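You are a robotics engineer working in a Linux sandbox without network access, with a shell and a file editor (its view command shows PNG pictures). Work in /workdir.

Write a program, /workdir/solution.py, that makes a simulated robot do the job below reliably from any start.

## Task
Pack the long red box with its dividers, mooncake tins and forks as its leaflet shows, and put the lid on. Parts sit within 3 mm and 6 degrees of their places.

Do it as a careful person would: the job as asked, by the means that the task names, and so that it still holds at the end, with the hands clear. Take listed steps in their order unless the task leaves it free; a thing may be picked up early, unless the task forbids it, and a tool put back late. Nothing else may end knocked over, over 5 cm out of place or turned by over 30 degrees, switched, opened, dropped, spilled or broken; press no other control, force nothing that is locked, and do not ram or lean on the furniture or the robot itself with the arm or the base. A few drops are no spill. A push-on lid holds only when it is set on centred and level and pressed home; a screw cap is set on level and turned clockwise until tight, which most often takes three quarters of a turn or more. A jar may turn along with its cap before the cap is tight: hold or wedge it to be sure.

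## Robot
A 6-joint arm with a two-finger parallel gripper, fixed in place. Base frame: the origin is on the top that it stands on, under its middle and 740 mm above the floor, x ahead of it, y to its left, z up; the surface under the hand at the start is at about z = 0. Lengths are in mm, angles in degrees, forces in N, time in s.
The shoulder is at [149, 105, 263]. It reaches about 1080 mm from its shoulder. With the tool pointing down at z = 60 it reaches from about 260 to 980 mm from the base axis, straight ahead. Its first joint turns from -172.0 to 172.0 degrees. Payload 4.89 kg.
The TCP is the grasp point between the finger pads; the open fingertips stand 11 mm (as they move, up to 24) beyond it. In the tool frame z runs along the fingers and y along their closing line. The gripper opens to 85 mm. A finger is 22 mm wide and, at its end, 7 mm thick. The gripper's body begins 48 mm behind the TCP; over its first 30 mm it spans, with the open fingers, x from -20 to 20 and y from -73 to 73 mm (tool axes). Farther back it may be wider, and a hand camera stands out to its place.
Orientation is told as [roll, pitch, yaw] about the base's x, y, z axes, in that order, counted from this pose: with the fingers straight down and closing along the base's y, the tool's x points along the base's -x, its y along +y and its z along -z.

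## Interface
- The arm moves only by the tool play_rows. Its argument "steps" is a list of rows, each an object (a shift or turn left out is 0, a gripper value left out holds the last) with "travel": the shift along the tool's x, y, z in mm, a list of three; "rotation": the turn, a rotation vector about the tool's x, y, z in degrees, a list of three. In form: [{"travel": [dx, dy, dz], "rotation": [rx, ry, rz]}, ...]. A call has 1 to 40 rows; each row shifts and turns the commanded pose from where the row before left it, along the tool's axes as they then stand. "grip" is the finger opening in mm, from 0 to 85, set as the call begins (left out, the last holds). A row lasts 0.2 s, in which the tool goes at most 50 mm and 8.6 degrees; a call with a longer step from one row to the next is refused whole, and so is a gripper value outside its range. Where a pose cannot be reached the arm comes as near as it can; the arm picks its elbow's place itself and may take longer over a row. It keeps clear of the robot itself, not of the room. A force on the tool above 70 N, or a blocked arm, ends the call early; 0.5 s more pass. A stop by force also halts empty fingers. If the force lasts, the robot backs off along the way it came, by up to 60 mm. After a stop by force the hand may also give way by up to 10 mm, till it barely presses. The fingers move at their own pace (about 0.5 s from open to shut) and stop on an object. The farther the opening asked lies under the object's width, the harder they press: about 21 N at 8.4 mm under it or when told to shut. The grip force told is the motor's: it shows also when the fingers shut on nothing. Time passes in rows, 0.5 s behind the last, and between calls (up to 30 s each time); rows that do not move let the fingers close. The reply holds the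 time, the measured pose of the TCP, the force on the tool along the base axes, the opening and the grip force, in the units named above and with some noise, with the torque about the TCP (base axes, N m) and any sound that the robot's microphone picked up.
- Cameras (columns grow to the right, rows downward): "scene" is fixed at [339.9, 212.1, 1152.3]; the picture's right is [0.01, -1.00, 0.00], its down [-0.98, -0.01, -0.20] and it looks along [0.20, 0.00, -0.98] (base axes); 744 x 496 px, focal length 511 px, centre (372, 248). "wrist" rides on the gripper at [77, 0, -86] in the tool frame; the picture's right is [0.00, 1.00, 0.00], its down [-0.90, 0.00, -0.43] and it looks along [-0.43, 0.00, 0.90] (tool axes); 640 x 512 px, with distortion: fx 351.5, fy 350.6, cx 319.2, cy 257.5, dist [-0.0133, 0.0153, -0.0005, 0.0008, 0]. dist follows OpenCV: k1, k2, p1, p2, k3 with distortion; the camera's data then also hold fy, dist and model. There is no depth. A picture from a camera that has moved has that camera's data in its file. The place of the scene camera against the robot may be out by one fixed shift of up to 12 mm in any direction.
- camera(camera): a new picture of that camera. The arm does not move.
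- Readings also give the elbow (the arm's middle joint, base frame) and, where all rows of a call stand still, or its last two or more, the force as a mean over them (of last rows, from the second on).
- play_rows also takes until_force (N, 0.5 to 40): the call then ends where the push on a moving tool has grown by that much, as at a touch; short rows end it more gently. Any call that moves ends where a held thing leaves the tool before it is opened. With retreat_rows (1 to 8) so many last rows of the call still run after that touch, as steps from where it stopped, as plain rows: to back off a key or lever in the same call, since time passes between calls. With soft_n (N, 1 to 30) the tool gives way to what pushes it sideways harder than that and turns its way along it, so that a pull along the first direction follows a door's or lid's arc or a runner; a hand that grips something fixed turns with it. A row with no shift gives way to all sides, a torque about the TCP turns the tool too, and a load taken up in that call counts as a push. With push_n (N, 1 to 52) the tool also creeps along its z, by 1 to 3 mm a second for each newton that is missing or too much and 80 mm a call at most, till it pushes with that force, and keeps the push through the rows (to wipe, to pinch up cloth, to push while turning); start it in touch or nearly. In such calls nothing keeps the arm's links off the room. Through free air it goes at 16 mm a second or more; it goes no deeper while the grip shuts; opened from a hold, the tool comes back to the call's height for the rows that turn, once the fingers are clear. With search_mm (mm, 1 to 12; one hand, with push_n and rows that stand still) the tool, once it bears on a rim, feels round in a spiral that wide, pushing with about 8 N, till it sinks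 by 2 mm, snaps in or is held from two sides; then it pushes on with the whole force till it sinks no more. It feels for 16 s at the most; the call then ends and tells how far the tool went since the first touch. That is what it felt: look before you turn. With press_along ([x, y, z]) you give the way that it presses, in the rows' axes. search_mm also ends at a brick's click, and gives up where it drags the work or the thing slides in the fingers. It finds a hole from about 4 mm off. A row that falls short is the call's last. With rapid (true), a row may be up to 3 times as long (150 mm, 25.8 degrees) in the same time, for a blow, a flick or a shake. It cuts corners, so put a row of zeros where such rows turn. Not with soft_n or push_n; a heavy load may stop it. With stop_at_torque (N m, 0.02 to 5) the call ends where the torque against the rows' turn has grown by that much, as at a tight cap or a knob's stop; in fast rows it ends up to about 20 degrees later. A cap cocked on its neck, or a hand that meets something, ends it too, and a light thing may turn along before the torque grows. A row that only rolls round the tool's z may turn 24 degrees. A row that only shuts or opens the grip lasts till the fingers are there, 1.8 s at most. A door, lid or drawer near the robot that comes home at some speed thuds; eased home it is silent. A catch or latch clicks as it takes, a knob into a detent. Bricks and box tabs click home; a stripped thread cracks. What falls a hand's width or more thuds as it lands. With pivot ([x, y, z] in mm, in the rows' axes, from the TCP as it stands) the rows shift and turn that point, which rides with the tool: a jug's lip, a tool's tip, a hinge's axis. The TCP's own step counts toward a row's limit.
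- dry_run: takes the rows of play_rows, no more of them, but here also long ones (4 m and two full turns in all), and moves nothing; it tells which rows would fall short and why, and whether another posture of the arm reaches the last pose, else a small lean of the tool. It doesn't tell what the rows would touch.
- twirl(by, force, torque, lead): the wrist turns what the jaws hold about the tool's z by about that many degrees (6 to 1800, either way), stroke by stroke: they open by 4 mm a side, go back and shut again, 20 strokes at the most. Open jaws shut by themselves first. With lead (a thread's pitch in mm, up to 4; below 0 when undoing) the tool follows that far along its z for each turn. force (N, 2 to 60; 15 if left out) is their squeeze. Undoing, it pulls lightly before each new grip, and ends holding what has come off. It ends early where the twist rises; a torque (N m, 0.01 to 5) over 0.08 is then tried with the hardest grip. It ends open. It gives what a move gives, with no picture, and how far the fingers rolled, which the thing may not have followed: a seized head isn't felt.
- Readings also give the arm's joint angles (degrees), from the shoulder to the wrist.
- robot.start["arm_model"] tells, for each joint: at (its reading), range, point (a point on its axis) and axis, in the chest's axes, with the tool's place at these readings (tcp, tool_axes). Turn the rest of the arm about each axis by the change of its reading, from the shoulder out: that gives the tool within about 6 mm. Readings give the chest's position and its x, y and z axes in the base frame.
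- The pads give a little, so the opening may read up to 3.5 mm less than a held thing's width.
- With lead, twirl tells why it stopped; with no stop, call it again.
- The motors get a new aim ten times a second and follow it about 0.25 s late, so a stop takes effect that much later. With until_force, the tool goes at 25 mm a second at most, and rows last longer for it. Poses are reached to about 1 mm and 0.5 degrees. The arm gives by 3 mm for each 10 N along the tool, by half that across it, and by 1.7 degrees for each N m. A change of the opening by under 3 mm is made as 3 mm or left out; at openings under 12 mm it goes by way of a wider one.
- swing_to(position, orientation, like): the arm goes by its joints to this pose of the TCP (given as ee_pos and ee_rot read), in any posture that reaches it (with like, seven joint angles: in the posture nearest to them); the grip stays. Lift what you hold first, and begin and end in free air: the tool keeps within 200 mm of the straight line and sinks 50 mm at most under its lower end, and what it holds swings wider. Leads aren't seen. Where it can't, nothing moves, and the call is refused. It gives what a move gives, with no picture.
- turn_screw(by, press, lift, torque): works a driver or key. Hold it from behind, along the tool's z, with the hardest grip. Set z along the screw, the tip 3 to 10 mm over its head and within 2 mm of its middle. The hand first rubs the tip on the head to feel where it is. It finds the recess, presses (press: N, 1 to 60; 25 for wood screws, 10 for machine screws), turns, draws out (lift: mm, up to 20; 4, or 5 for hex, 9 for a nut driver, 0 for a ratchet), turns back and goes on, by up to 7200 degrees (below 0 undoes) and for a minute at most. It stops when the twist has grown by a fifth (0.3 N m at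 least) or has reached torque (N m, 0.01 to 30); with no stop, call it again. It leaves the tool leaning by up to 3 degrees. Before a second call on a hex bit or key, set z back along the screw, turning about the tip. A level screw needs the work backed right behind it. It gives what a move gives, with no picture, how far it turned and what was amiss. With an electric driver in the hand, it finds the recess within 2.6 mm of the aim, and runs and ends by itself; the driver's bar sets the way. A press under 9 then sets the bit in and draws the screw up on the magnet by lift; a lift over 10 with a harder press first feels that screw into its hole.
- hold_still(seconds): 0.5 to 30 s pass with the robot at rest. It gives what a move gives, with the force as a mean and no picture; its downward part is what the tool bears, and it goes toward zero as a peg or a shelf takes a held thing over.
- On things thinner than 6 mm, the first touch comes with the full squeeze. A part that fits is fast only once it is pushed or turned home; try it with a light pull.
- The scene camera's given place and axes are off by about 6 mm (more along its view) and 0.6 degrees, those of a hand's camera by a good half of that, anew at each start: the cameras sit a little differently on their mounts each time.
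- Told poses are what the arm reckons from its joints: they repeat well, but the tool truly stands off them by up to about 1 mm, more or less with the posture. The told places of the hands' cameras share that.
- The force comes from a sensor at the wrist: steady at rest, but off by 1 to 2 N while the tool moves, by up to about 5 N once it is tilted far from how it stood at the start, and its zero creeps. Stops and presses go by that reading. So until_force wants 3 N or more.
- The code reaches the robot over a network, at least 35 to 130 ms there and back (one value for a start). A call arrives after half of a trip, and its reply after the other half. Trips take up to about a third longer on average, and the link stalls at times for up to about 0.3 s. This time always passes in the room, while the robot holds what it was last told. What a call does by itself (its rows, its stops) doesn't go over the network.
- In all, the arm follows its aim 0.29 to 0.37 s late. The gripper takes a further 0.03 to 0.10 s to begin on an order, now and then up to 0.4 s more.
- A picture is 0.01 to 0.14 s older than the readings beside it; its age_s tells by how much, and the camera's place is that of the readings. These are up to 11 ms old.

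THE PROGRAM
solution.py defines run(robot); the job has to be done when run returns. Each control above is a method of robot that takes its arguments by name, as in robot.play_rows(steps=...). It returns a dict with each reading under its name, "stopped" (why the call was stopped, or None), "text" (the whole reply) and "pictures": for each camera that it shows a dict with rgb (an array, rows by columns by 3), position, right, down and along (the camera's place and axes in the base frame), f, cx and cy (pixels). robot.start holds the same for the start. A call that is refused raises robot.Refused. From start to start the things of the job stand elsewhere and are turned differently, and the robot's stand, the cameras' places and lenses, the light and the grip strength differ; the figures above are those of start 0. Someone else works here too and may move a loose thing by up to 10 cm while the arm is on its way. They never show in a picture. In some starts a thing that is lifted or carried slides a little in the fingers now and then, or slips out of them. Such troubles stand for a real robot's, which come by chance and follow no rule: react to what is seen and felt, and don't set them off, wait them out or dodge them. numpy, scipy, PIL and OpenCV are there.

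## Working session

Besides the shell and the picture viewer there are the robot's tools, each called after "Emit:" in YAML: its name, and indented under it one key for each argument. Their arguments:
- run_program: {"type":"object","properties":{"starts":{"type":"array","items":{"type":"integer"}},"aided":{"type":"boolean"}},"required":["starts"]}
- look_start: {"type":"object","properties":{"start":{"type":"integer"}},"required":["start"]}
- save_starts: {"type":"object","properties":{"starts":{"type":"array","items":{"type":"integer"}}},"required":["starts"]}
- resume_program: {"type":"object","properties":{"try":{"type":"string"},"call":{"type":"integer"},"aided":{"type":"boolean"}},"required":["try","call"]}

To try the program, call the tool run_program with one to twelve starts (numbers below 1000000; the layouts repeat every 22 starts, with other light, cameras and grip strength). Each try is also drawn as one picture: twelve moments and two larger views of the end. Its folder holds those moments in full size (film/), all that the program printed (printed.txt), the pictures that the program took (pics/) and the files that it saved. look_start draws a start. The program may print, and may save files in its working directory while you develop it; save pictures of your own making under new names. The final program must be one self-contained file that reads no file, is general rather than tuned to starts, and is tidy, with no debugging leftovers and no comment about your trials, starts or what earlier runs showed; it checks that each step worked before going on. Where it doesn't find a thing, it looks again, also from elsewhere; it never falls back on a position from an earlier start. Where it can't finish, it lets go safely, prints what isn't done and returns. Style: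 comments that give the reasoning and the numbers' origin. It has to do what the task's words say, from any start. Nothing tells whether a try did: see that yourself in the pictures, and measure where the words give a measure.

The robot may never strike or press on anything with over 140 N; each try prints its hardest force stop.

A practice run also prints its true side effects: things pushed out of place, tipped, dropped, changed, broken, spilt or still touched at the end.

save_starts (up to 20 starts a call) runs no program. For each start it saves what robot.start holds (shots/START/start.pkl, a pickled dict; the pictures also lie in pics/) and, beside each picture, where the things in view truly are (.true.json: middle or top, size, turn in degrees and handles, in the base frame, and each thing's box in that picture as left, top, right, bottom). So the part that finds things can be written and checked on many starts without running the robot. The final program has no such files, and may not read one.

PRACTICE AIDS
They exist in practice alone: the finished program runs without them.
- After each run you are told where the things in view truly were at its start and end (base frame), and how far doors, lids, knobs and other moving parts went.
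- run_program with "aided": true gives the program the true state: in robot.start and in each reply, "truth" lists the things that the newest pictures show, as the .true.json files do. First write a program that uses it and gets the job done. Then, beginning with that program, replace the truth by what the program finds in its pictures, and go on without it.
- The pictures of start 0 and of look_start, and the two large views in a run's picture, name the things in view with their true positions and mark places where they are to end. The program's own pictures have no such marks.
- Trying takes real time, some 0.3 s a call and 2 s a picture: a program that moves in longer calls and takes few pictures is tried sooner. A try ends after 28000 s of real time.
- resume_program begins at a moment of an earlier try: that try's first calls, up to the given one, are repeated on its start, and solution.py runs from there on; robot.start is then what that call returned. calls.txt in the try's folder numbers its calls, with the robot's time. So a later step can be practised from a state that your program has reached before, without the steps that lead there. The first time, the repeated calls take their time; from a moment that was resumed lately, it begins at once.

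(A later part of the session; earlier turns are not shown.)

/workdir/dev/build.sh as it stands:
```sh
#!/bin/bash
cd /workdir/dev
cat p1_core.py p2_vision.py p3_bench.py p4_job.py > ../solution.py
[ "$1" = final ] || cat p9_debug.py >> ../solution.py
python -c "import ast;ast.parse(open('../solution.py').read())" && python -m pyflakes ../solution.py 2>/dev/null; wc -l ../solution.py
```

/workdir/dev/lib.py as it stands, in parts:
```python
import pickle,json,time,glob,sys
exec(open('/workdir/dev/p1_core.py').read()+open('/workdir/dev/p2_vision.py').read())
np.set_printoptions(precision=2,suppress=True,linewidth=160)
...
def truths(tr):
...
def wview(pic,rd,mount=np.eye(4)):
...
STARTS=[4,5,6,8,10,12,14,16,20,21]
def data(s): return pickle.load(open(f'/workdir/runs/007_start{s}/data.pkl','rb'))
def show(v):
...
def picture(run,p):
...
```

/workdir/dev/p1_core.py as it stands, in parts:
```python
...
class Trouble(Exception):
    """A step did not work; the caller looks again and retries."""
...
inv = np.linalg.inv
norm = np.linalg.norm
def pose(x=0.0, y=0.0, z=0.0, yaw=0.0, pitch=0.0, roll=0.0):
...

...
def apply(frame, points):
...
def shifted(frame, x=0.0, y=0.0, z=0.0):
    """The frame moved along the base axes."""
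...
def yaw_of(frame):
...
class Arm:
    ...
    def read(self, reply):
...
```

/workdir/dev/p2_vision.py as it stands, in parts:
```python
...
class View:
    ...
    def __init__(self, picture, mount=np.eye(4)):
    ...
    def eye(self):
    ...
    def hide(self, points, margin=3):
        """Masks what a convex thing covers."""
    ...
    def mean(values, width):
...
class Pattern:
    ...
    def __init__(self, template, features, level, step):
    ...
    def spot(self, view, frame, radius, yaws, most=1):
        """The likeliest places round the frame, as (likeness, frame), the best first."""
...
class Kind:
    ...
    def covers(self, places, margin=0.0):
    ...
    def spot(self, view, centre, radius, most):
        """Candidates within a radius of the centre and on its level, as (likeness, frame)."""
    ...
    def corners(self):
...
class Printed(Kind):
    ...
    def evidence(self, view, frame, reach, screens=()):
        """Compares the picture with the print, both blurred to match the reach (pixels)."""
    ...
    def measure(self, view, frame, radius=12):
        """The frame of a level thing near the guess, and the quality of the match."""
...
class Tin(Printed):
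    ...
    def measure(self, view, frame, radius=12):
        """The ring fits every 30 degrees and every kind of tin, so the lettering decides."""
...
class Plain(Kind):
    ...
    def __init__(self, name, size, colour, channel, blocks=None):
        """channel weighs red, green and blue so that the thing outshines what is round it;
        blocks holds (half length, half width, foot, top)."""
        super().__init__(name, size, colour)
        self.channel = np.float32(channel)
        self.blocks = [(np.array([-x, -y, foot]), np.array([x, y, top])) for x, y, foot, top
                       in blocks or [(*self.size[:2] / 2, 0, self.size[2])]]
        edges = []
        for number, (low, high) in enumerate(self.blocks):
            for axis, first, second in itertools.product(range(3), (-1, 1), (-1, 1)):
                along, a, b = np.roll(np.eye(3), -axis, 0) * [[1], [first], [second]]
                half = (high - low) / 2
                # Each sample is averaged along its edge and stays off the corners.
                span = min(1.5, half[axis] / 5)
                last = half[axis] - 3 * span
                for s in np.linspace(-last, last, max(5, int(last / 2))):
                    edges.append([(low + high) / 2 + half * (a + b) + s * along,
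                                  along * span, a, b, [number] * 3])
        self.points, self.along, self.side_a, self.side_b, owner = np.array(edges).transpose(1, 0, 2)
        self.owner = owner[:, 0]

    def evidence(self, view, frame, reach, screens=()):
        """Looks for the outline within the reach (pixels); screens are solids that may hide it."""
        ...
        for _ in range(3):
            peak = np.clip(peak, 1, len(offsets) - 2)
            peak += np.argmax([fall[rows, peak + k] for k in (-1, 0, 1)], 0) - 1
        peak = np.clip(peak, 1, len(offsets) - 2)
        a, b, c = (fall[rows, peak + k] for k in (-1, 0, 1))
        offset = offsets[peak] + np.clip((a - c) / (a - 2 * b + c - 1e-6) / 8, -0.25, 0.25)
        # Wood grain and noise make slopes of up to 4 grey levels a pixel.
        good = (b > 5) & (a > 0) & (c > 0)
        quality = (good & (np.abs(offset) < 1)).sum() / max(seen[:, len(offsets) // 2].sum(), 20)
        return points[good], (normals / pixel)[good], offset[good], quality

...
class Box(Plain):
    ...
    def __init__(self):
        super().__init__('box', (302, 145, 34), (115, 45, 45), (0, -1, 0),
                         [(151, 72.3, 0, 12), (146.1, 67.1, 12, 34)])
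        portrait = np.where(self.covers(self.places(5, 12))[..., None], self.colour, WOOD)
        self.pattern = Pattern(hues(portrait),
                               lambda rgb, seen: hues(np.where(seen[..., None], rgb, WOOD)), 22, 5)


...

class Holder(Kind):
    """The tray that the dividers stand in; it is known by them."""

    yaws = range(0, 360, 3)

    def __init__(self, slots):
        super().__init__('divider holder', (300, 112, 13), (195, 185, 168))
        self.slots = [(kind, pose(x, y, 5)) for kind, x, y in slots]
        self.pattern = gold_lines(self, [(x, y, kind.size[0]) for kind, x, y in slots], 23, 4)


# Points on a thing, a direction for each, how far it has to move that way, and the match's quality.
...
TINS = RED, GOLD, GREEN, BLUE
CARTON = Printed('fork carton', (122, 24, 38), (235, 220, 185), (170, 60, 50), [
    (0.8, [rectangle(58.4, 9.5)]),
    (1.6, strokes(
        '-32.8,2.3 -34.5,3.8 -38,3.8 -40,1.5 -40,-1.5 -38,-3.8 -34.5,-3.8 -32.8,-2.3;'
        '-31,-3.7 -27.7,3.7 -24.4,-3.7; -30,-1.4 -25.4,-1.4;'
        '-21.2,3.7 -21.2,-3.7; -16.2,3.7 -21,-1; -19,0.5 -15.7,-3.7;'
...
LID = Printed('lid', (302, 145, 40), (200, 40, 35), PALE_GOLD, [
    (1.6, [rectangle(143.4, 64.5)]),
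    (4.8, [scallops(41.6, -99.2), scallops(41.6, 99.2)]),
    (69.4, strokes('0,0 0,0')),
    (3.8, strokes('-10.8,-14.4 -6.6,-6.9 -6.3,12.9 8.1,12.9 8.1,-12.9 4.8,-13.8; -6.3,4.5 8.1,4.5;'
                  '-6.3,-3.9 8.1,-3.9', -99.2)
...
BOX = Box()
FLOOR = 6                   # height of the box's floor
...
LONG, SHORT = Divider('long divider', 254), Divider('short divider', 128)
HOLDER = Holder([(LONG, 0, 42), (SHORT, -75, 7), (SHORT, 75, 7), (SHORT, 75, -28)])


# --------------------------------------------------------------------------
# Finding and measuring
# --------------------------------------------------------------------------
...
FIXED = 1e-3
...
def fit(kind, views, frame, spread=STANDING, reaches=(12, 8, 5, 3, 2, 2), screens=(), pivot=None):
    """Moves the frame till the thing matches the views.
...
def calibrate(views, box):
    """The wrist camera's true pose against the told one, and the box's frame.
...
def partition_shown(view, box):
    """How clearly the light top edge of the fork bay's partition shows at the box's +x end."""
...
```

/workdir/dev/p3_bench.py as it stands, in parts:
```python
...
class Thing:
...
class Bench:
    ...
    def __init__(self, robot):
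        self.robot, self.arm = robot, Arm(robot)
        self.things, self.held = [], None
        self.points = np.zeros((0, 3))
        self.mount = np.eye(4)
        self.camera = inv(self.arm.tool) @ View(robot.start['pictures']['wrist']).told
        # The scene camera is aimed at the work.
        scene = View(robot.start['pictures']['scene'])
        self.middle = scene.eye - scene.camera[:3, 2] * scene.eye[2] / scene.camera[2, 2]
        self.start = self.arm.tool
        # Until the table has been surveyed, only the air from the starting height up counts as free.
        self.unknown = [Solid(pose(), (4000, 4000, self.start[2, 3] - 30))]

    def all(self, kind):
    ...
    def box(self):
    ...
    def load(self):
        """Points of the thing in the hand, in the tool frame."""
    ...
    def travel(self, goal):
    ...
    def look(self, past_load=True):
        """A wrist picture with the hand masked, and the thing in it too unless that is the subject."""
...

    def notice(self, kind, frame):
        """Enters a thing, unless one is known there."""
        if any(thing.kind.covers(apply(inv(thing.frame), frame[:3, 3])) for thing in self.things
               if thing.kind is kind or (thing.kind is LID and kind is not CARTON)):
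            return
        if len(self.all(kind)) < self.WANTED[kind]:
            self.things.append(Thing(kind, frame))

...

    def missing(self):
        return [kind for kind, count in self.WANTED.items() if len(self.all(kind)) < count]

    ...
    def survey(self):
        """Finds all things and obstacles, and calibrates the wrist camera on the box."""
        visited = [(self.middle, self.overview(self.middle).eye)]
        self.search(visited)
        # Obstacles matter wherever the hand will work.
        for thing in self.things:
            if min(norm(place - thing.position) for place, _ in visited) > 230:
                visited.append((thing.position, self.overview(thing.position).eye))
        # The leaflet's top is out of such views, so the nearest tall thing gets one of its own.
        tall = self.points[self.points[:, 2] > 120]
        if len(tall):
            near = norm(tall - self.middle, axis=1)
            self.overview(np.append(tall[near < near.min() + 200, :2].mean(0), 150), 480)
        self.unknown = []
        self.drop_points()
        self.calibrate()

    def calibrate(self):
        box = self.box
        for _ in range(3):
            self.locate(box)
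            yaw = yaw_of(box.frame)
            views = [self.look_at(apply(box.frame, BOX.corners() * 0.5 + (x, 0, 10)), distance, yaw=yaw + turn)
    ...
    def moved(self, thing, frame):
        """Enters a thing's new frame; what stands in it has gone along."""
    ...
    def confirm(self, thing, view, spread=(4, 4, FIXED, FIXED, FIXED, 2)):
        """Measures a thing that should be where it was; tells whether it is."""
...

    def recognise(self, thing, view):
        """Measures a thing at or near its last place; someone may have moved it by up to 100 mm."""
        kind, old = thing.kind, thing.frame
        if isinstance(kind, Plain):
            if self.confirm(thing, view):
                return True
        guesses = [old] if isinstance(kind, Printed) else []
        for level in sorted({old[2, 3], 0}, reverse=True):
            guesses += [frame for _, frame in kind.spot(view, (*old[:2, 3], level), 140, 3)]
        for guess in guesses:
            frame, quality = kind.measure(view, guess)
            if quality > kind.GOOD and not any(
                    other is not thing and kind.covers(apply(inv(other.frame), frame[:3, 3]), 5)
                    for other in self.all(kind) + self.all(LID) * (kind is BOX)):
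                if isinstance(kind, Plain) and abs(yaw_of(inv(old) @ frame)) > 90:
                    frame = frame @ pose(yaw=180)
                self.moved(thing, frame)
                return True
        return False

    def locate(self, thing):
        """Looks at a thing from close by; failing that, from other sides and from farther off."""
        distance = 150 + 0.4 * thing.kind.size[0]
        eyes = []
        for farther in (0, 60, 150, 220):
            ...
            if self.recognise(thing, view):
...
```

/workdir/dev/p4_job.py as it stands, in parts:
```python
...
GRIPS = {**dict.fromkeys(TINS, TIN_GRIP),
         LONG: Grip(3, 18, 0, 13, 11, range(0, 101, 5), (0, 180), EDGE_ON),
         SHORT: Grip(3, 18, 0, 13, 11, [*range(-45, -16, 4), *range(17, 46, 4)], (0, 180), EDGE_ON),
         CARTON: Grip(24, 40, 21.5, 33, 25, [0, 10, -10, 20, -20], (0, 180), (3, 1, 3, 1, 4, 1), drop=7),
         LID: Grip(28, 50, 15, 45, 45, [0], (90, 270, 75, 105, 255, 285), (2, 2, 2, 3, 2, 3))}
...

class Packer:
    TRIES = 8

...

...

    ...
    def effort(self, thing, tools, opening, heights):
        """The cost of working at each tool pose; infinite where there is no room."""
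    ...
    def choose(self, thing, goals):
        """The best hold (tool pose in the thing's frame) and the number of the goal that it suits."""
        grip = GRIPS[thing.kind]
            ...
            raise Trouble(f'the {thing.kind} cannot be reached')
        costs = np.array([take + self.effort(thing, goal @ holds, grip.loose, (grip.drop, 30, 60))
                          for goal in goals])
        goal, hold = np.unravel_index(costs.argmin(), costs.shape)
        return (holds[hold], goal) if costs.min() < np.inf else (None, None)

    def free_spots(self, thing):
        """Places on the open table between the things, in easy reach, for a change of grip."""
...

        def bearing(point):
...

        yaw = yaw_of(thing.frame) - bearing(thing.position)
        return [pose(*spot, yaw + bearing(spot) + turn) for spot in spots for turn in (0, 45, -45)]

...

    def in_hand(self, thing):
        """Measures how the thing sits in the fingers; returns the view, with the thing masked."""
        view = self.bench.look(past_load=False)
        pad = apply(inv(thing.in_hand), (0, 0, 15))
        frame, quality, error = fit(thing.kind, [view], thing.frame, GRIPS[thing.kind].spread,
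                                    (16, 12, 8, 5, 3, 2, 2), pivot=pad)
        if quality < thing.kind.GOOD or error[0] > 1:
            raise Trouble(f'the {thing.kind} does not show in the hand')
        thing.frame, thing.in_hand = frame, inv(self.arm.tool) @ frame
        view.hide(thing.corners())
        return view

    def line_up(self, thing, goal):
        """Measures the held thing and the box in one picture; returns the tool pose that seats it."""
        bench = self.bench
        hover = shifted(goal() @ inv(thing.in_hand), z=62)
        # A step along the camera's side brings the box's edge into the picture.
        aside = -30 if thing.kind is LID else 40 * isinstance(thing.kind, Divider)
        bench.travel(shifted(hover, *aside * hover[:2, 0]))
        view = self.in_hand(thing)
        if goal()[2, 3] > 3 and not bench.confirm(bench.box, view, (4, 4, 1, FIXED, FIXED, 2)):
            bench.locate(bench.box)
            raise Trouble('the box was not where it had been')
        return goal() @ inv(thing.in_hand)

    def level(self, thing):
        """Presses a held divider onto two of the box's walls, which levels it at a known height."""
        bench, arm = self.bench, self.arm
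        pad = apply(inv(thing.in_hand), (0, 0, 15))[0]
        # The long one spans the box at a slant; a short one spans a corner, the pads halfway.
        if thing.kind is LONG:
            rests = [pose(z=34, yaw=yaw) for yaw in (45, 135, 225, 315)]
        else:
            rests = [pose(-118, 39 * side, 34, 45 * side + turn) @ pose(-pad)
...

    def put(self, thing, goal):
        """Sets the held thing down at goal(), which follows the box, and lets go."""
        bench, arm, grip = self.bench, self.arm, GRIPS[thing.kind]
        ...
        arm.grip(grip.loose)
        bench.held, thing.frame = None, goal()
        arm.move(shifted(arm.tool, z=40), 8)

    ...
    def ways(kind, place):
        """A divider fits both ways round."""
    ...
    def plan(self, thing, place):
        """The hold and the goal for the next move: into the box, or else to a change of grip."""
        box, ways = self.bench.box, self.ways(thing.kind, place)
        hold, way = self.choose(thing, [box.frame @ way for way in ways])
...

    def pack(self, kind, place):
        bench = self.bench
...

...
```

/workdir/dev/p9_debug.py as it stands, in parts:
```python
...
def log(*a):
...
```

View /tmp/m.png

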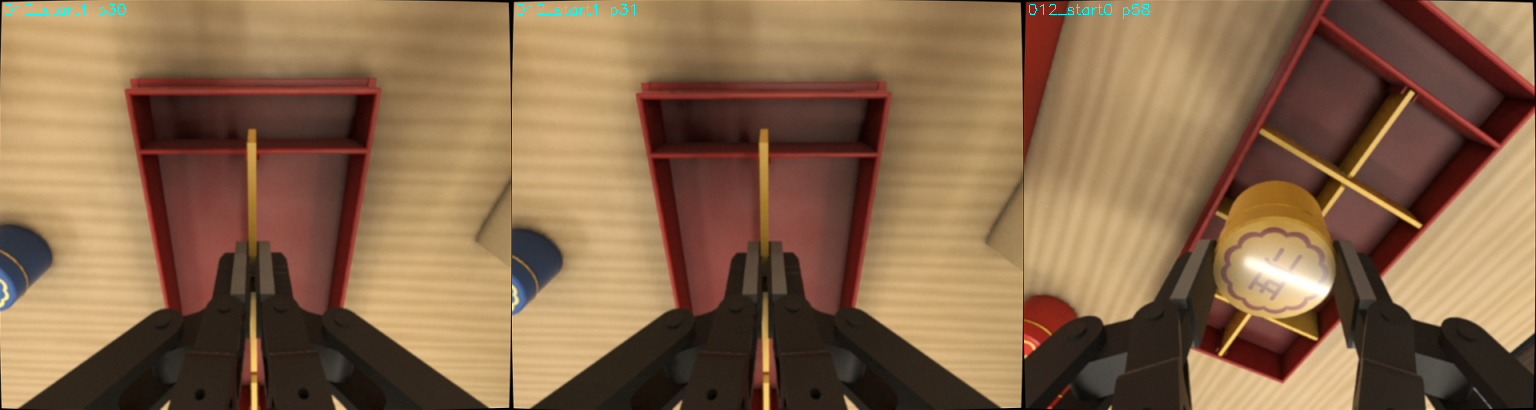

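```bash
cd /workdir/dev && sed -n '/^pack/,+14p' ../runs/012_start1/log.txt | cut -c1-150; python sv.py 3 0.8 -o 012_start1:28,29,30
```

```text
pack #52 t=90.2 cpu=28 long divider mount [ 0.7 -2.2 -2.8  0.1  0.2  0.5]
locate #52 t=90.2 cpu=28 long divider at [446.  -58.1   5. ] yaw -42.0
  #54 camera wrist p28
    fit[confirm] long divider q=0.73 d=[11.9  0.3 -0.   0.  -0.  -1.1] sd=[0.9 0.  0.  0.  0.  0. ]
take #54 t=93.8 cpu=29 long divider at [455.  -65.8   5. ] yaw -43.1 hold [50.  -0.  35.4] yaw 180 lean 0
  #57 camera wrist p29
    fit[confirm] long divider q=0.86 d=[ 0. -0.  0.  0. -0.  0.] sd=[4. 0. 0. 0. 0. 0.]
put #64 t=112.7 cpu=29 open 2.8 grip 33.3
  #66 camera wrist p30
    fit[in_hand] long divider q=0.60 d=[-0.   0.5  0.  -0.   0.  -0. ] sd=[3. 0. 0. 0. 0. 0.]
  TROUBLE in put: the long divider does not show in the hand
recover #66 t=116.2 cpu=30 open 2.8 at [535.1 277.4 104.8]
put #67 t=117.8 cpu=30 open 2.8 grip 32.8
  #69 camera wrist p31
    fit[in_hand] long divider q=0.58 d=[ 0.   0.6  0.  -0.   0.   0.1] sd=[3. 0. 0. 0. 0. 0.]
```

View /tmp/m.png

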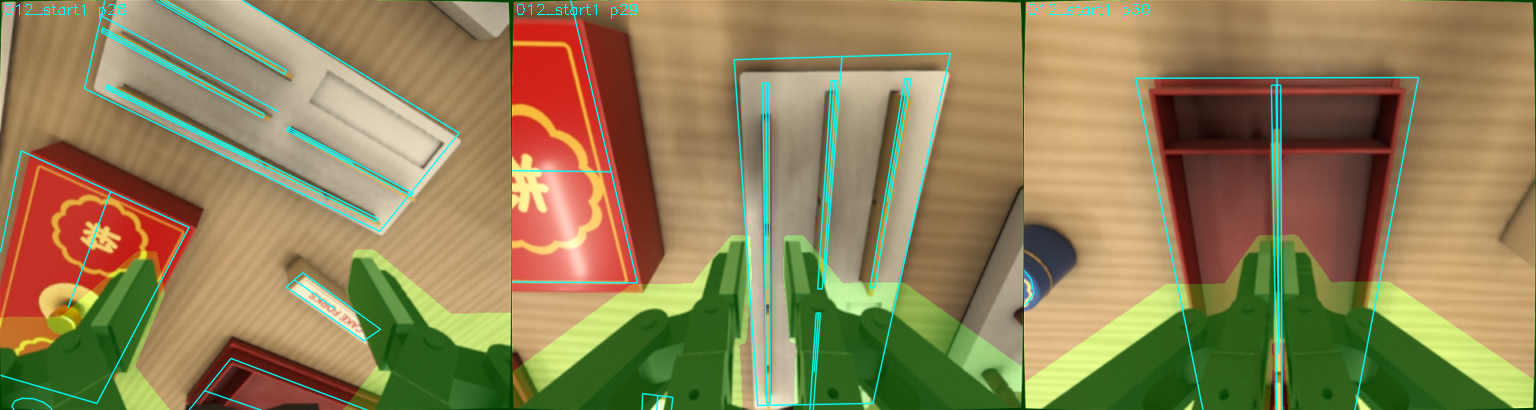

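```bash
cd /workdir/dev && python - <<'E'
s=open('p2_vision.py').read()
s=s.replace('''        """channel weighs red, green and blue so that the thing outshines what is round it;
        blocks holds (half length, half width, foot, top)."""''','''        """channel weighs red, green and blue so that the thing outshines what is round it;
        blocks holds the lowest and the highest corner of each."""''')
s=s.replace('''        self.blocks = [(np.array([-x, -y, foot]), np.array([x, y, top])) for x, y, foot, top
                       in blocks or [(*self.size[:2] / 2, 0, self.size[2])]]
''','''        self.blocks = np.array(blocks or [self.corners()[[4, 1]]], float)
''')
s=s.replace('''        quality = (good & (np.abs(offset) < 1)).sum() / max(seen[:, len(offsets) // 2].sum(), 20)
''','''        found, shown = good & (np.abs(offset) < 1), seen[:, len(offsets) // 2]
        quality = found.sum() / max(shown.sum(), 20)
        # The long sides also match a thing that has slid along them; its ends don't.
        ends = minimum_filter1d(seen, 21)[:, len(offsets) // 2] & (np.abs(normals[:, 0]) > 0.6)
        if ends.sum() > 2:
            quality = min(quality, found[ends].mean() + 0.25)
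''')
s=s.replace('''        super().__init__('box', (302, 145, 34), (115, 45, 45), (0, -1, 0),
                         [(151, 72.3, 0, 12), (146.1, 67.1, 12, 34)])''','''        # In this channel the rim is as bright as the inner walls, so only its outer edge shows.
        super().__init__('box', (302, 145, 34), (115, 45, 45), (0.5, -1, 0.1),
                         [[(-151, -72.3, 0), (151, 72.3, 12)], [(-146.1, -67.1, 12), (146.1, 67.1, 34)]])''')
s=s.replace('''class Holder(Kind):''','''class Holder(Plain):''')
s=s.replace('''        super().__init__('divider holder', (300, 112, 13), (195, 185, 168))
        self.slots = [(kind, pose(x, y, 5)) for kind, x, y in slots]
''','''        self.slots = [(kind, pose(x, y, 5)) for kind, x, y in slots]
        super().__init__('divider holder', (300, 112, 13), (195, 185, 168), LONG.channel,
                         [apply(slot, kind.blocks[0]).clip((-np.inf, -np.inf, 13)) for kind, slot in self.slots])
''')
open('p2_vision.py','w').write(s)
E
cat > t3.py <<'E'
from lib import *
print(LONG.blocks,HOLDER.blocks[1])
d=data(4); print(type(d), d.keys() if isinstance(d,dict) else len(d))
for k in d: print(k, type(d[k]), list(d[k].keys())[:20] if isinstance(d[k],dict) else len(d[k]))
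E
python t3.py | cut -c1-250 | head -50; cat v6.py | head -40
```

```text
[[[-127.    -1.5    0. ]
  [ 127.     1.5   26. ]]] [[-139.     5.5   13. ]
 [ -11.     8.5   31. ]]
<class 'dict'> dict_keys(['start', 'shots'])
start <class 'dict'> ['stopped', 'text', 'time_s', 'ee_pos', 'ee_rot', 'wrist_force', 'torque', 'opening', 'grip_force', 'joint angles', 'elbow', 'chest position', 'chest axes', 'truth', 'pictures', 'arm_model']
shots <class 'list'> 14
from lib import *
from scipy.optimize import least_squares
d=data(4); kin=Kinematics(d['start'])
Q=np.array([[lim,q2,q3,q2+q3,90,0] for q2,q3,lim,k,why in pickle.load(open('../runs/010_start4/mast.pkl','rb')) if lim is not None and lim>-135])
el,end,link,left=kin.chain(Q)
def res(x,side=0):
    M=x[:2]
    def D(p): return norm(p[:,:2]-M,axis=1)
    mid=np.min([D(el+(end-el)*t) for t in np.linspace(0,1,21)],0)-x[2]
    e=np.min([D(el+(end-el)*t) for t in (0,.1,.2)],0)-x[3]
    n=np.min([D(el+(end-el)*t) for t in (.7,.8,.9,1)],0)-x[4]
    return np.min([mid,e,n],0)
r=least_squares(res,[-85,-165,60,70,85]); print(r.x); print(r.fun)
```

```bash
cd /workdir/dev && cat > t3.py <<'E'
from lib import *
import collections
mounts=pickle.load(open('/tmp/mounts.pkl','rb')) if os.path.exists('/tmp/mounts.pkl') else None
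d=data(4); print([ (type(x), list(x.keys()) if isinstance(x,dict) else [type(y) for y in x]) for x in d['shots'][:1]], [x[0] if not isinstance(x,dict) else x.get('name') for x in d['shots']]); print(type(mounts), list(mounts)[:3])
E
python t3.py | cut -c1-600; head -20 v3.py
```

```text
[(<class 'dict'>, ['name', 'pic', 'reading', 'truth'])] ['o_hold', 'o_lid', 'o_box', 'o_t0', 'o_t1', 'tin', 'tin', 'tin', 'cal', 'cal', 'cal', 'cal', 'hold', 'lid']
<class 'dict'> [4, 5, 6]
from lib import *
from collections import defaultdict
R=defaultdict(list); N=defaultdict(int); miss=[]
for s in STARTS:
    d=data(s); T=truths(d['start']['truth'])
    for i,sh in enumerate(d['shots']):
        if not sh['name'].startswith('o_'): continue
        v=wview(sh['pic'],sh['reading']); T=truths(sh['truth'])+[t for t in truths(d['start']['truth'])]
        c=v.eye-v.camera[:3,2]*v.eye[2]/v.camera[2,2]
        for k in (BOX,LID,HOLDER,CARTON)+TINS:
            t0=time.time(); H=k.spot(v,c,450,3 if k.is_round else 2); t1=time.time()
            tt=[f for kk,f in T if kk is k]; got=[]
            if k is HOLDER: tt=[f@pose(0,-42) for kk,f in T if kk is LONG]
            for rank,(sc,f) in enumerate(H):
                g,q=k.measure(v,f)
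                t=min(tt,key=lambda t:norm(f[:2,3]-t[:2,3])) if tt else pose(1e4)
                e0=norm(f[:2,3]-t[:2,3]); e=norm(g[:2,3]-t[:2,3]); ey=wrap(yaw_of(g)-yaw_of(t))
                if isinstance(k,Plain): ey=wrap(2*ey)/2
                R[k.name].append((s,i,rank,sc,e0,q,e,ey,t1-t0,(time.time()-t1)/(rank+1),v.pixel_size(f[:3,3])))
                if q>k.GOOD: got.append(g)
```

```bash
cd /workdir/dev && cat > t3.py <<'E'
from lib import *
mounts=pickle.load(open('/tmp/mounts.pkl','rb'))
for s in STARTS:
    d=data(s); T=truths(d['start']['truth']+[t for sh in d['shots'] for t in sh['truth']])
    b=[f for k,f in T if k is BOX][0]; hold=[f@pose(0,-42,-5) for k,f in T if k is LONG][0]
    out=[]
    for ch in ((0,-1,0),(.5,-1,0),(.5,-1,.1),(.4,-1,.3)):
        BOX.channel=np.float32(ch)
        vs=[wview(sh['pic'],sh['reading']) for sh in d['shots'] if sh['name']=='cal']
        m,f,q=calibrate(vs,b@pose(4,-3,0,1))
        e=np.concatenate([BOX.evidence(v,f,2)[2] for v in vs])
        out.append(f'{m[:3,3].round(1)} q{q:.2f} r{np.sqrt((e**2).mean()):.2f} b{e.mean():.2f}')
    BOX.channel=np.float32((.5,-1,.1))
    hs=[]
    for sh in d['shots']:
        if sh['name'] in('o_hold','o_lid','hold'):
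            v=wview(sh['pic'],sh['reading'],mounts[s]); c=v.eye-v.camera[:3,2]*v.eye[2]/v.camera[2,2]
            for l,f in HOLDER.spot(v,(*c[:2],0),420,3):
                g,q=HOLDER.measure(v,f); e=inv(hold)@g
                if q>.4 or norm(e[:2,3])<20: hs.append(f'{sh["name"]} l{l:.2f} q{q:.2f} {e[:2,3].round(0)} {yaw_of(e):.0f}')
    print(s,' | '.join(out)); print('    ',hs)
E
python t3.py
```

```text
4 [ 3.  -2.9  3.4] q0.97 r0.27 b0.04 | [ 2.9 -2.7  3.5] q1.00 r0.20 b0.03 | [ 2.9 -2.7  3.5] q1.00 r0.19 b0.03 | [ 2.9 -2.7  3.5] q1.00 r0.18 b0.03
     ['o_hold l0.72 q0.71 [1. 1.] 0', 'o_lid l0.64 q0.70 [ 3. -2.] 0', 'hold l0.78 q0.95 [ 0. -0.] 0']
5 [-0.8  0.2  0.8] q0.89 r0.33 b0.03 | [-0.6  0.4  0.9] q1.00 r0.24 b0.04 | [-0.6  0.4  0.9] q1.00 r0.23 b0.04 | [-0.6  0.4  0.9] q1.00 r0.23 b0.04
     ['o_hold l0.66 q0.97 [ 2. -0.] -0', 'hold l0.58 q0.67 [1. 1.] -0']
6 [-2.9 -0.2 -1.7] q0.96 r0.27 b-0.01 | [-2.6 -0.  -1.6] q1.00 r0.17 b0.00 | [-2.6  0.  -1.6] q1.00 r0.16 b0.01 | [-2.6  0.  -1.6] q1.00 r0.16 b0.01
     ['o_hold l0.73 q0.72 [-1. -0.] -1', 'o_lid l0.74 q0.94 [-5.  5.] -1', 'o_lid l0.39 q0.55 [-5. 89.] 179', 'hold l0.58 q0.76 [-0.  0.] -1']
8 [ 3.6 -0.4 -5.6] q1.00 r0.22 b0.00 | [ 3.4 -0.3 -5.5] q1.00 r0.16 b0.01 | [ 3.4 -0.3 -5.5] q1.00 r0.15 b0.01 | [ 3.4 -0.3 -5.5] q1.00 r0.15 b0.01
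     ['o_hold l0.60 q0.81 [2. 0.] 1', 'hold l0.77 q0.97 [ 1. -0.] 1']
10 [ 2.4 -1.   3. ] q0.88 r0.34 b-0.02 | [ 2.7 -0.5  3.5] q0.96 r0.18 b0.02 | [ 2.7 -0.4  3.5] q0.96 r0.17 b0.02 | [ 2.7 -0.4  3.5] q0.96 r0.17 b0.01
     ['o_hold l0.69 q0.85 [-1.  1.] -0', 'o_lid l0.44 q0.99 [-2. -0.] -0', 'hold l0.77 q0.78 [-1. -1.] -0']
12 [ 0.4  0.4 -3. ] q0.97 r0.21 b0.03 | [-0.2  0.3 -2.9] q0.98 r0.18 b0.03 | [-0.2  0.4 -2.9] q0.98 r0.18 b0.03 | [-0.2  0.4 -2.9] q0.99 r0.17 b0.03
     ['o_hold l0.59 q0.92 [0. 1.] 1', 'hold l0.76 q0.77 [-0.  1.] 1']
14 [-0.3  3.2 -4.2] q1.00 r0.21 b0.04 | [-0.   3.3 -4.2] q1.00 r0.18 b0.04 | [ 0.   3.3 -4.2] q1.00 r0.17 b0.04 | [ 0.   3.3 -4.2] q1.00 r0.17 b0.03
     ['o_hold l0.61 q0.81 [1. 2.] -0', 'hold l0.75 q0.59 [0. 0.] -0']
16 [-0.3  1.9 -6.1] q1.00 r0.20 b0.03 | [ 0.2  2.1 -6. ] q1.00 r0.15 b0.02 | [ 0.2  2.1 -6. ] q1.00 r0.14 b0.02 | [ 0.2  2.1 -6. ] q1.00 r0.14 b0.02
     ['o_hold l0.62 q0.92 [ 1. -0.] -0', 'o_lid l0.51 q0.98 [0. 1.] -0', 'hold l0.72 q0.83 [ 1. -1.] -0']
20 [0.6 3.  0.8] q0.96 r0.25 b0.01 | [1.4 3.2 0.9] q1.00 r0.20 b0.01 | [1.3 3.2 0.9] q1.00 r0.20 b0.01 | [1.3 3.2 0.9] q1.00 r0.20 b0.01
     ['o_hold l0.62 q0.81 [1. 1.] -0', 'o_lid l0.37 q0.55 [-2. -1.] -1', 'hold l0.62 q0.66 [0. 1.] -0']
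21 [ 1.4 -1.9  1.8] q0.97 r0.37 b0.07 | [ 1.5 -1.7  2. ] q0.99 r0.24 b0.06 | [ 1.5 -1.7  2. ] q0.99 r0.23 b0.05 | [ 1.5 -1.7  2. ] q0.99 r0.23 b0.05
     ['o_hold l0.60 q0.87 [-1. -0.] -1', 'hold l0.67 q0.52 [-3. -0.] -1']
```

```bash
cd /workdir/dev && python - <<'E'
s=open('p2_vision.py').read()
s=s.replace("(0.5, -1, 0.1),","(0.4, -1, 0.3),")
s=s.replace('''    yaws = range(0, 360, 3)
''','''    GOOD = 0.62
    yaws = range(0, 360, 3)
''')
s=s.replace('''(SHORT, 75, -28)])
''','''(SHORT, 75, -28)])
# The levels at which things stand in the box and in the holder.
SEATS = {BOX: {**dict.fromkeys((*TINS, CARTON, LONG, SHORT), FLOOR), LID: 12},
         HOLDER: {**dict.fromkeys(TINS, 13), CARTON: 9, LONG: 5, SHORT: 5}}
''')
open('p2_vision.py','w').write(s)
s=open('p3_bench.py').read()
a=s.index("    def notice(self"); b=s.index("    def missing(self)")
s=s[:a]+'''    def seated(self, kind, frame):
        """The frame on the level at which such a thing stands there."""
        levels = [SEATS[other.kind].get(kind, 0) for other in self.things
                  if other.kind in SEATS and other.kind.covers(apply(inv(other.frame), frame[:3, 3]))]
        return pose(*frame[:2, 3], max(levels, default=0), yaw_of(frame))

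    def is_taken(self, kind, frame, thing=None):
        """Whether another thing of that kind is known there; the lid can pass for the box."""
        return any(other is not thing and other.kind.covers(apply(inv(other.frame), frame[:3, 3]), 5)
                   for other in self.all(kind) + self.all(LID) * (kind is BOX))

    def detect(self, view, centre):
        """Enters the things that a view shows and that are still missing."""
        for kind in self.missing():
            for likeness, frame in kind.spot(view, (*centre[:2], 0), 420, 3):
                frame, quality = kind.measure(view, self.seated(kind, frame))
                if (quality < kind.GOOD or kind not in self.missing() or self.is_taken(kind, frame)
                        or kind is HOLDER and likeness < 0.42
                        or kind is BOX and max(partition_shown(view, frame @ pose(yaw=turn))
                                               for turn in (0, 180)) < 12):
                    continue
                self.things.append(Thing(kind, frame))
                self.sightings.append((self.things[-1], view))
                if kind is HOLDER:
                    self.things += [Thing(divider, frame @ slot) for divider, slot in HOLDER.slots]

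'''+s[b:]
s=s.replace("""        self.things, self.held = [], None
""","""        self.things, self.sightings, self.held = [], [], None
""")
s=s.replace("""        self.calibrate()

""","""        self.calibrate()
        for thing, view in self.sightings:
            view.camera = view.told @ self.mount
            if thing is not self.box:
                self.recognise(thing, view)

""")
a=s.index("    def recognise(self"); b=s.index("    def locate(self")
s=s[:a]+'''    def recognise(self, thing, view):
        """Measures a thing at or near its last place; someone may have moved it by up to 100 mm."""
        kind, old = thing.kind, self.seated(thing.kind, thing.frame)
        if isinstance(kind, Plain) and self.confirm(thing, view):
            return True

        def guesses():
            yield old
            yield from (frame for _, frame in kind.spot(view, old[:3, 3], 140, 3))

        for guess in guesses():
            frame, quality = kind.measure(view, self.seated(kind, guess))
            if quality > kind.GOOD and not self.is_taken(kind, frame, thing):
                if kind in (BOX, LONG, SHORT) and abs(yaw_of(inv(old) @ frame)) > 90:
                    frame = frame @ pose(yaw=180)
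                self.moved(thing, frame)
                return True
        return False

'''+s[b:]
open('p3_bench.py','w').write(s)
s=open('p4_job.py').read()
a=s.index("    def in_hand(self"); b=s.index("    def level(self")
s=s[:a]+'''    def in_hand(self, thing):
        """Measures how the thing sits in the fingers; returns the view, or None if it didn't show."""
        view = self.bench.look(past_load=False)
        pad = apply(inv(thing.in_hand), (0, 0, 15))
        frame, quality, error = fit(thing.kind, [view], thing.frame, GRIPS[thing.kind].spread,
                                    (16, 12, 8, 5, 3, 2, 2), pivot=pad)
        # What is held is known, so a match that glare has halved will do.
        if quality < 0.55 or error[0] > 1:
            return None
        thing.frame, thing.in_hand = frame, inv(self.arm.tool) @ frame
        view.hide(thing.corners())
        return view

    def line_up(self, thing, goal):
        """Measures the held thing and the box in one picture; returns the tool pose that seats it."""
        bench = self.bench
        # A step along the camera's side brings the box's edge into the picture.
        aside = -30 if thing.kind is LID else 40 * isinstance(thing.kind, Divider)
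        # A turn takes the glare off a print.
        for turn in (0, 30, -30):
            hover = shifted(goal.frame() @ pose(yaw=turn) @ inv(thing.in_hand), z=62)
            bench.travel(shifted(hover, *aside * hover[:2, 0]))
            view = self.in_hand(thing)
            if view is not None:
                break
        else:
            raise Trouble(f'the {thing.kind} does not show in the hand')
        if goal.box is not None and not bench.confirm(goal.box, view):
            bench.locate(goal.box)
            raise Trouble('the box was not where it had been')
        return goal.frame() @ inv(thing.in_hand)

'''+s[b:]
s=s.replace('''class Packer:
''','''class Goal:
    """A place in the box, which follows the box, or else a place on the table."""

    def __init__(self, place, box=None):
        self.place, self.box = place, box

    def frame(self):
        return self.place if self.box is None else self.box.frame @ self.place


class Packer:
''')
s=s.replace('''"""Sets the held thing down at goal(), which follows the box, and lets go."""''','''"""Sets the held thing down at the goal and lets go."""''')
s=s.replace("bench.held, thing.frame = None, goal()","bench.held, thing.frame = None, goal.frame()")
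s=s.replace('''"""The best hold (tool pose in the thing's frame) and the number of the goal that it suits."""''','''"""The best hold (tool pose in the thing's frame) with the goal that it suits, or None."""''')
s=s.replace("self.effort(thing, goal @ holds,","self.effort(thing, goal.frame() @ holds,")
s=s.replace("return (holds[hold], goal) if costs.min() < np.inf else (None, None)","return (holds[hold], goals[goal]) if costs.min() < np.inf else None")
s=s.replace("return [pose(*spot, yaw + bearing(spot) + turn) for","return [Goal(pose(*spot, yaw + bearing(spot) + turn)) for")
a=s.index("        box, ways = self.bench.box"); b=s.index("    def pack(self")
s=s[:a]+'''        choice = (self.choose(thing, [Goal(way, self.bench.box) for way in self.ways(thing.kind, place)])
                  or self.choose(thing, self.free_spots(thing)))
        if choice is None:
            raise Trouble(f'no grip suits the {thing.kind}')
        return choice

'''+s[b:]
open('p4_job.py','w').write(s)
E
./build.sh
```

```text
1685 ../solution.py
```

Emit:
run_program:
  starts: [0,1,2,3]

```text
start 0: the program ran to its end; ended at 728 s after 402 calls; force stops 0; side effects: none; picture: runs/013_start0/film.png
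truly, at the start (base frame, mm): long red box middle [455.0, 213.0, 17.0], turned -139.0 degrees; long gold divider middle [324.0, -121.0, 18.0], turned -36.0 degrees; short gold divider middle [243.0, -106.0, 18.0], turned -36.0 degrees; short gold divider middle [365.0, -193.0, 18.0], turned -36.0 degrees; short gold divider middle [345.0, -222.0, 18.0], turned -36.0 degrees; fork carton middle [355.0, -6.0, 19.0], turned -84.0 degrees; red mooncake tin middle [719.0, 235.0, 21.0], turned 99.0 degrees; red mooncake tin middle [758.0, 329.0, 21.0], turned 136.0 degrees; gold mooncake tin middle [555.0, 477.0, 21.0], turned 153.0 degrees; gold mooncake tin middle [742.0, 489.0, 21.0], turned -62.0 degrees; green mooncake tin middle [935.0, 323.0, 21.0], turned 33.0 degrees; green mooncake tin middle [822.0, 285.0, 21.0], turned 153.0 degrees; blue mooncake tin middle [804.0, 170.0, 21.0], turned 85.0 degrees; blue mooncake tin middle [1013.0, 226.0, 21.0], turned 84.0 degrees; long red lid middle [588.0, -30.0, 32.0], turned -142.0 degrees; gift set leaflet middle [758.0, -169.0, 133.0], turned -133.0 degrees
truly, at the end (base frame, mm): long red box middle [455.0, 213.0, 17.0], turned -139.0 degrees; long gold divider middle [468.0, 223.0, 19.0], turned -139.0 degrees; short gold divider middle [516.0, 265.0, 19.0], turned -49.0 degrees; short gold divider middle [468.0, 223.0, 19.0], turned -50.0 degrees; short gold divider middle [419.0, 182.0, 19.0], turned -50.0 degrees; fork carton middle [355.0, -6.0, 19.0], turned -84.0 degrees; red mooncake tin middle [416.0, 135.0, 27.0], turned -139.0 degrees; red mooncake tin middle [518.0, 309.0, 27.0], turned -139.0 degrees; gold mooncake tin middle [465.0, 178.0, 27.0], turned -139.0 degrees; gold mooncake tin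 middle [470.0, 269.0, 27.0], turned -139.0 degrees; green mooncake tin middle [423.0, 227.0, 27.0], turned -139.0 degrees; green mooncake tin middle [513.0, 219.0, 27.0], turned -139.0 degrees; blue mooncake tin middle [561.0, 260.0, 27.0], turned -139.0 degrees; blue mooncake tin middle [374.0, 185.0, 27.0], turned -139.0 degrees; long red lid middle [588.0, -30.0, 32.0], turned -142.0 degrees
long divider: 0.4 mm and 0.1 degrees from its place
short divider: 0.7 mm and 0.3 degrees from its place
short divider: 0.3 mm and 0.3 degrees from its place
short divider: 0.1 mm and 0.2 degrees from its place
gold tin: 0.7 mm and 0.4 degrees from its place
gold tin: 0.8 mm and 0.4 degrees from its place
red tin: 1.1 mm and 0.5 degrees from its place
red tin: 1.3 mm and 0.8 degrees from its place
blue tin: 0.7 mm and 0.5 degrees from its place
blue tin: 0.6 mm and 0.6 degrees from its place
green tin: 0.7 mm and 1.0 degrees from its place
green tin: 0.6 mm and 0.5 degrees from its place
Trying again: the fork carton is not where it was
Trying again: there is no place to look from
Trying again: there is no place to look from
Trying again: there is no place to look from
Trying again: there is no place to look from
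Trying again: there is no place to look from
Trying again: there is no place to look from
Trying again: there is no place to look from
Not done: the fork carton is not in its place

start 1: the program ran to its end; ended at 780 s after 420 calls; force stops 0; side effects: none; picture: runs/013_start1/film.png
truly, at the start (base frame, mm): long red box middle [483.0, 330.0, 17.0], turned -45.0 degrees; long gold divider middle [441.0, -54.0, 18.0], turned -43.0 degrees; short gold divider middle [362.0, -28.0, 18.0], turned -43.0 degrees; short gold divider middle [472.0, -131.0, 18.0], turned -43.0 degrees; short gold divider middle [448.0, -156.0, 18.0], turned -43.0 degrees; fork carton middle [403.0, 126.0, 19.0], turned -146.0 degrees; red mooncake tin middle [789.0, 286.0, 21.0], turned 142.0 degrees; red mooncake tin middle [726.0, 358.0, 21.0], turned -27.0 degrees; gold mooncake tin middle [922.0, 472.0, 21.0], turned 49.0 degrees; gold mooncake tin middle [809.0, 189.0, 21.0], turned 115.0 degrees; green mooncake tin middle [977.0, 132.0, 21.0], turned 136.0 degrees; green mooncake tin middle [1035.0, 284.0, 21.0], turned -74.0 degrees; blue mooncake tin middle [635.0, 448.0, 21.0], turned 77.0 degrees; blue mooncake tin middle [787.0, 451.0, 21.0], turned 30.0 degrees; long red lid middle [669.0, 43.0, 32.0], turned -134.0 degrees; gift set leaflet middle [792.0, -135.0, 133.0], turned -132.0 degrees
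truly, at the end (base frame, mm): long red box middle [483.0, 331.0, 17.0], turned -45.0 degrees; long red lid middle [482.0, 330.0, 44.0], turned -45.0 degrees
long divider: 0.2 mm and 0.6 degrees from its place
short divider: 0.2 mm and 0.3 degrees from its place
short divider: 0.3 mm and 0.9 degrees from its place
short divider: 0.0 mm and 0.8 degrees from its place
gold tin: 0.7 mm and 0.9 degrees from its place
gold tin: 1.0 mm and 0.4 degrees from its place
red tin: 0.8 mm and 0.5 degrees from its place
red tin: 1.2 mm and 0.7 degrees from its place
blue tin: 0.5 mm and 0.4 degrees from its place
blue tin: 0.6 mm and 0.3 degrees from its place
green tin: 0.3 mm and 0.6 degrees from its place
green tin: 0.4 mm and 0.4 degrees from its place
fork carton: 1.4 mm and 3.3 degrees from its place
Trying again: a move ended early: out of reach
lid: 0.6 mm and 0.5 degrees from its place

start 2: the program ran to its end; ended at 752 s after 409 calls; force stops 0; side effects: none; picture: runs/013_start2/film.png
truly, at the start (base frame, mm): long red box middle [383.0, 166.0, 17.0], turned -60.0 degrees; long gold divider middle [392.0, -138.0, 18.0], turned -52.0 degrees; short gold divider middle [318.0, -101.0, 18.0], turned -52.0 degrees; short gold divider middle [411.0, -218.0, 18.0], turned -52.0 degrees; short gold divider middle [384.0, -240.0, 18.0], turned -52.0 degrees; fork carton middle [287.0, -125.0, 28.0], turned -142.0 degrees; red mooncake tin middle [869.0, 313.0, 21.0], turned 84.0 degrees; red mooncake tin middle [763.0, 511.0, 21.0], turned -8.0 degrees; gold mooncake tin middle [843.0, 143.0, 21.0], turned 160.0 degrees; gold mooncake tin middle [746.0, 268.0, 21.0], turned -92.0 degrees; green mooncake tin middle [1016.0, 245.0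, 21.0], turned 161.0 degrees; green mooncake tin middle [579.0, 201.0, 21.0], turned -83.0 degrees; blue mooncake tin middle [956.0, 108.0, 21.0], turned -18.0 degrees; blue mooncake tin middle [736.0, 108.0, 21.0], turned 42.0 degrees; long red lid middle [583.0, -15.0, 32.0], turned -136.0 degrees; gift set leaflet middle [810.0, -141.0, 133.0], turned -136.0 degrees
truly, at the end (base frame, mm): long red box middle [383.0, 167.0, 17.0], turned -60.0 degrees; long red lid middle [382.0, 166.0, 44.0], turned -60.0 degrees; divider holder middle [359.0, -164.0, 7.0], turned -142.0 degrees
long divider: 0.5 mm and 0.1 degrees from its place
short divider: 0.6 mm and 0.1 degrees from its place
short divider: 0.0 mm and 0.2 degrees from its place
short divider: 0.5 mm and 0.8 degrees from its place
gold tin: 0.7 mm and 0.2 degrees from its place
gold tin: 1.3 mm and 1.0 degrees from its place
red tin: 1.6 mm and 0.7 degrees from its place
red tin: 0.9 mm and 0.6 degrees from its place
blue tin: 1.3 mm and 0.8 degrees from its place
blue tin: 1.1 mm and 0.7 degrees from its place
green tin: 1.0 mm and 0.5 degrees from its place
green tin: 0.7 mm and 0.4 degrees from its place
fork carton: 1.2 mm and 2.0 degrees from its place
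Trying again: a move ended early: out of reach
lid: 0.4 mm and 0.6 degrees from its place

start 3: the program ran to its end; ended at 287 s after 167 calls; force stops 0; side effects: moon cross is still touched; picture: runs/013_start3/film.png
truly, at the start (base frame, mm): long red box middle [570.0, 191.0, 17.0], turned -135.0 degrees; long gold divider middle [445.0, -33.0, 18.0], turned -43.0 degrees; short gold divider middle [366.0, -8.0, 18.0], turned -43.0 degrees; short gold divider middle [476.0, -110.0, 18.0], turned -43.0 degrees; short gold divider middle [452.0, -136.0, 18.0], turned -43.0 degrees; fork carton middle [377.0, 182.0, 19.0], turned 135.0 degrees; red mooncake tin middle [552.0, 352.0, 21.0], turned -29.0 degrees; red mooncake tin middle [672.0, 514.0, 21.0], turned 159.0 degrees; gold mooncake tin middle [680.0, 392.0, 21.0], turned -8.0 degrees; gold mooncake tin middle [866.0, 461.0, 21.0], turned -45.0 degrees; green mooncake tin middle [919.0, 563.0, 21.0], turned -102.0 degrees; green mooncake tin middle [899.0, 371.0, 21.0], turned 66.0 degrees; blue mooncake tin middle [791.0, 331.0, 21.0], turned 69.0 degrees; blue mooncake tin middle [1000.0, 307.0, 21.0], turned -56.0 degrees; long red lid middle [689.0, 67.0, 32.0], turned -135.0 degrees; divider holder middle [416.0, -64.0, 7.0], turned -133.0 degrees
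truly, at the end (base frame, mm): long red box middle [570.0, 191.0, 17.0], turned -135.0 degrees; long gold divider middle [582.0, 202.0, 19.0], turned 45.0 degrees; short gold divider middle [574.0, 187.0, 171.0], turned 135.0 degrees; short gold divider middle [476.0, -110.0, 18.0], turned -43.0 degrees; fork carton middle [377.0, 182.0, 19.0], turned 135.0 degrees; red mooncake tin middle [552.0, 352.0, 21.0], turned -29.0 degrees; red mooncake tin middle [672.0, 514.0, 21.0], turned 159.0 degrees; gold mooncake tin middle [680.0, 392.0, 21.0], turned -8.0 degrees; gold mooncake tin middle [866.0, 461.0, 21.0], turned -45.0 degrees; green mooncake tin middle [919.0, 563.0, 21.0], turned -102.0 degrees; green mooncake tin middle [899.0, 371.0, 21.0], turned 66.0 degrees; blue mooncake tin middle [791.0, 331.0, 21.0], turned 69.0 degrees; blue mooncake tin middle [1000.0, 307.0, 21.0], turned -56.0 degrees; long red lid middle [689.0, 67.0, 32.0], turned -135.0 degrees; divider holder middle [416.0, -64.0, 7.0], turned -133.0 degrees; gift set leaflet middle [862.0, -46.0, 133.0], turned -140.0 degrees
long divider: 0.1 mm and 0.4 degrees from its place
Trying again: the box was not where it had been
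Trying again: the box was not where it had been
Trying again: the box was not where it had been
Trying again: the box was not where it had been
Trying again: the short divider caught on something
Trying again: the box was not where it had been
Trying again: the box was not where it had been
Trying again: the box was not where it had been
Not done: the short divider is not in its place
```

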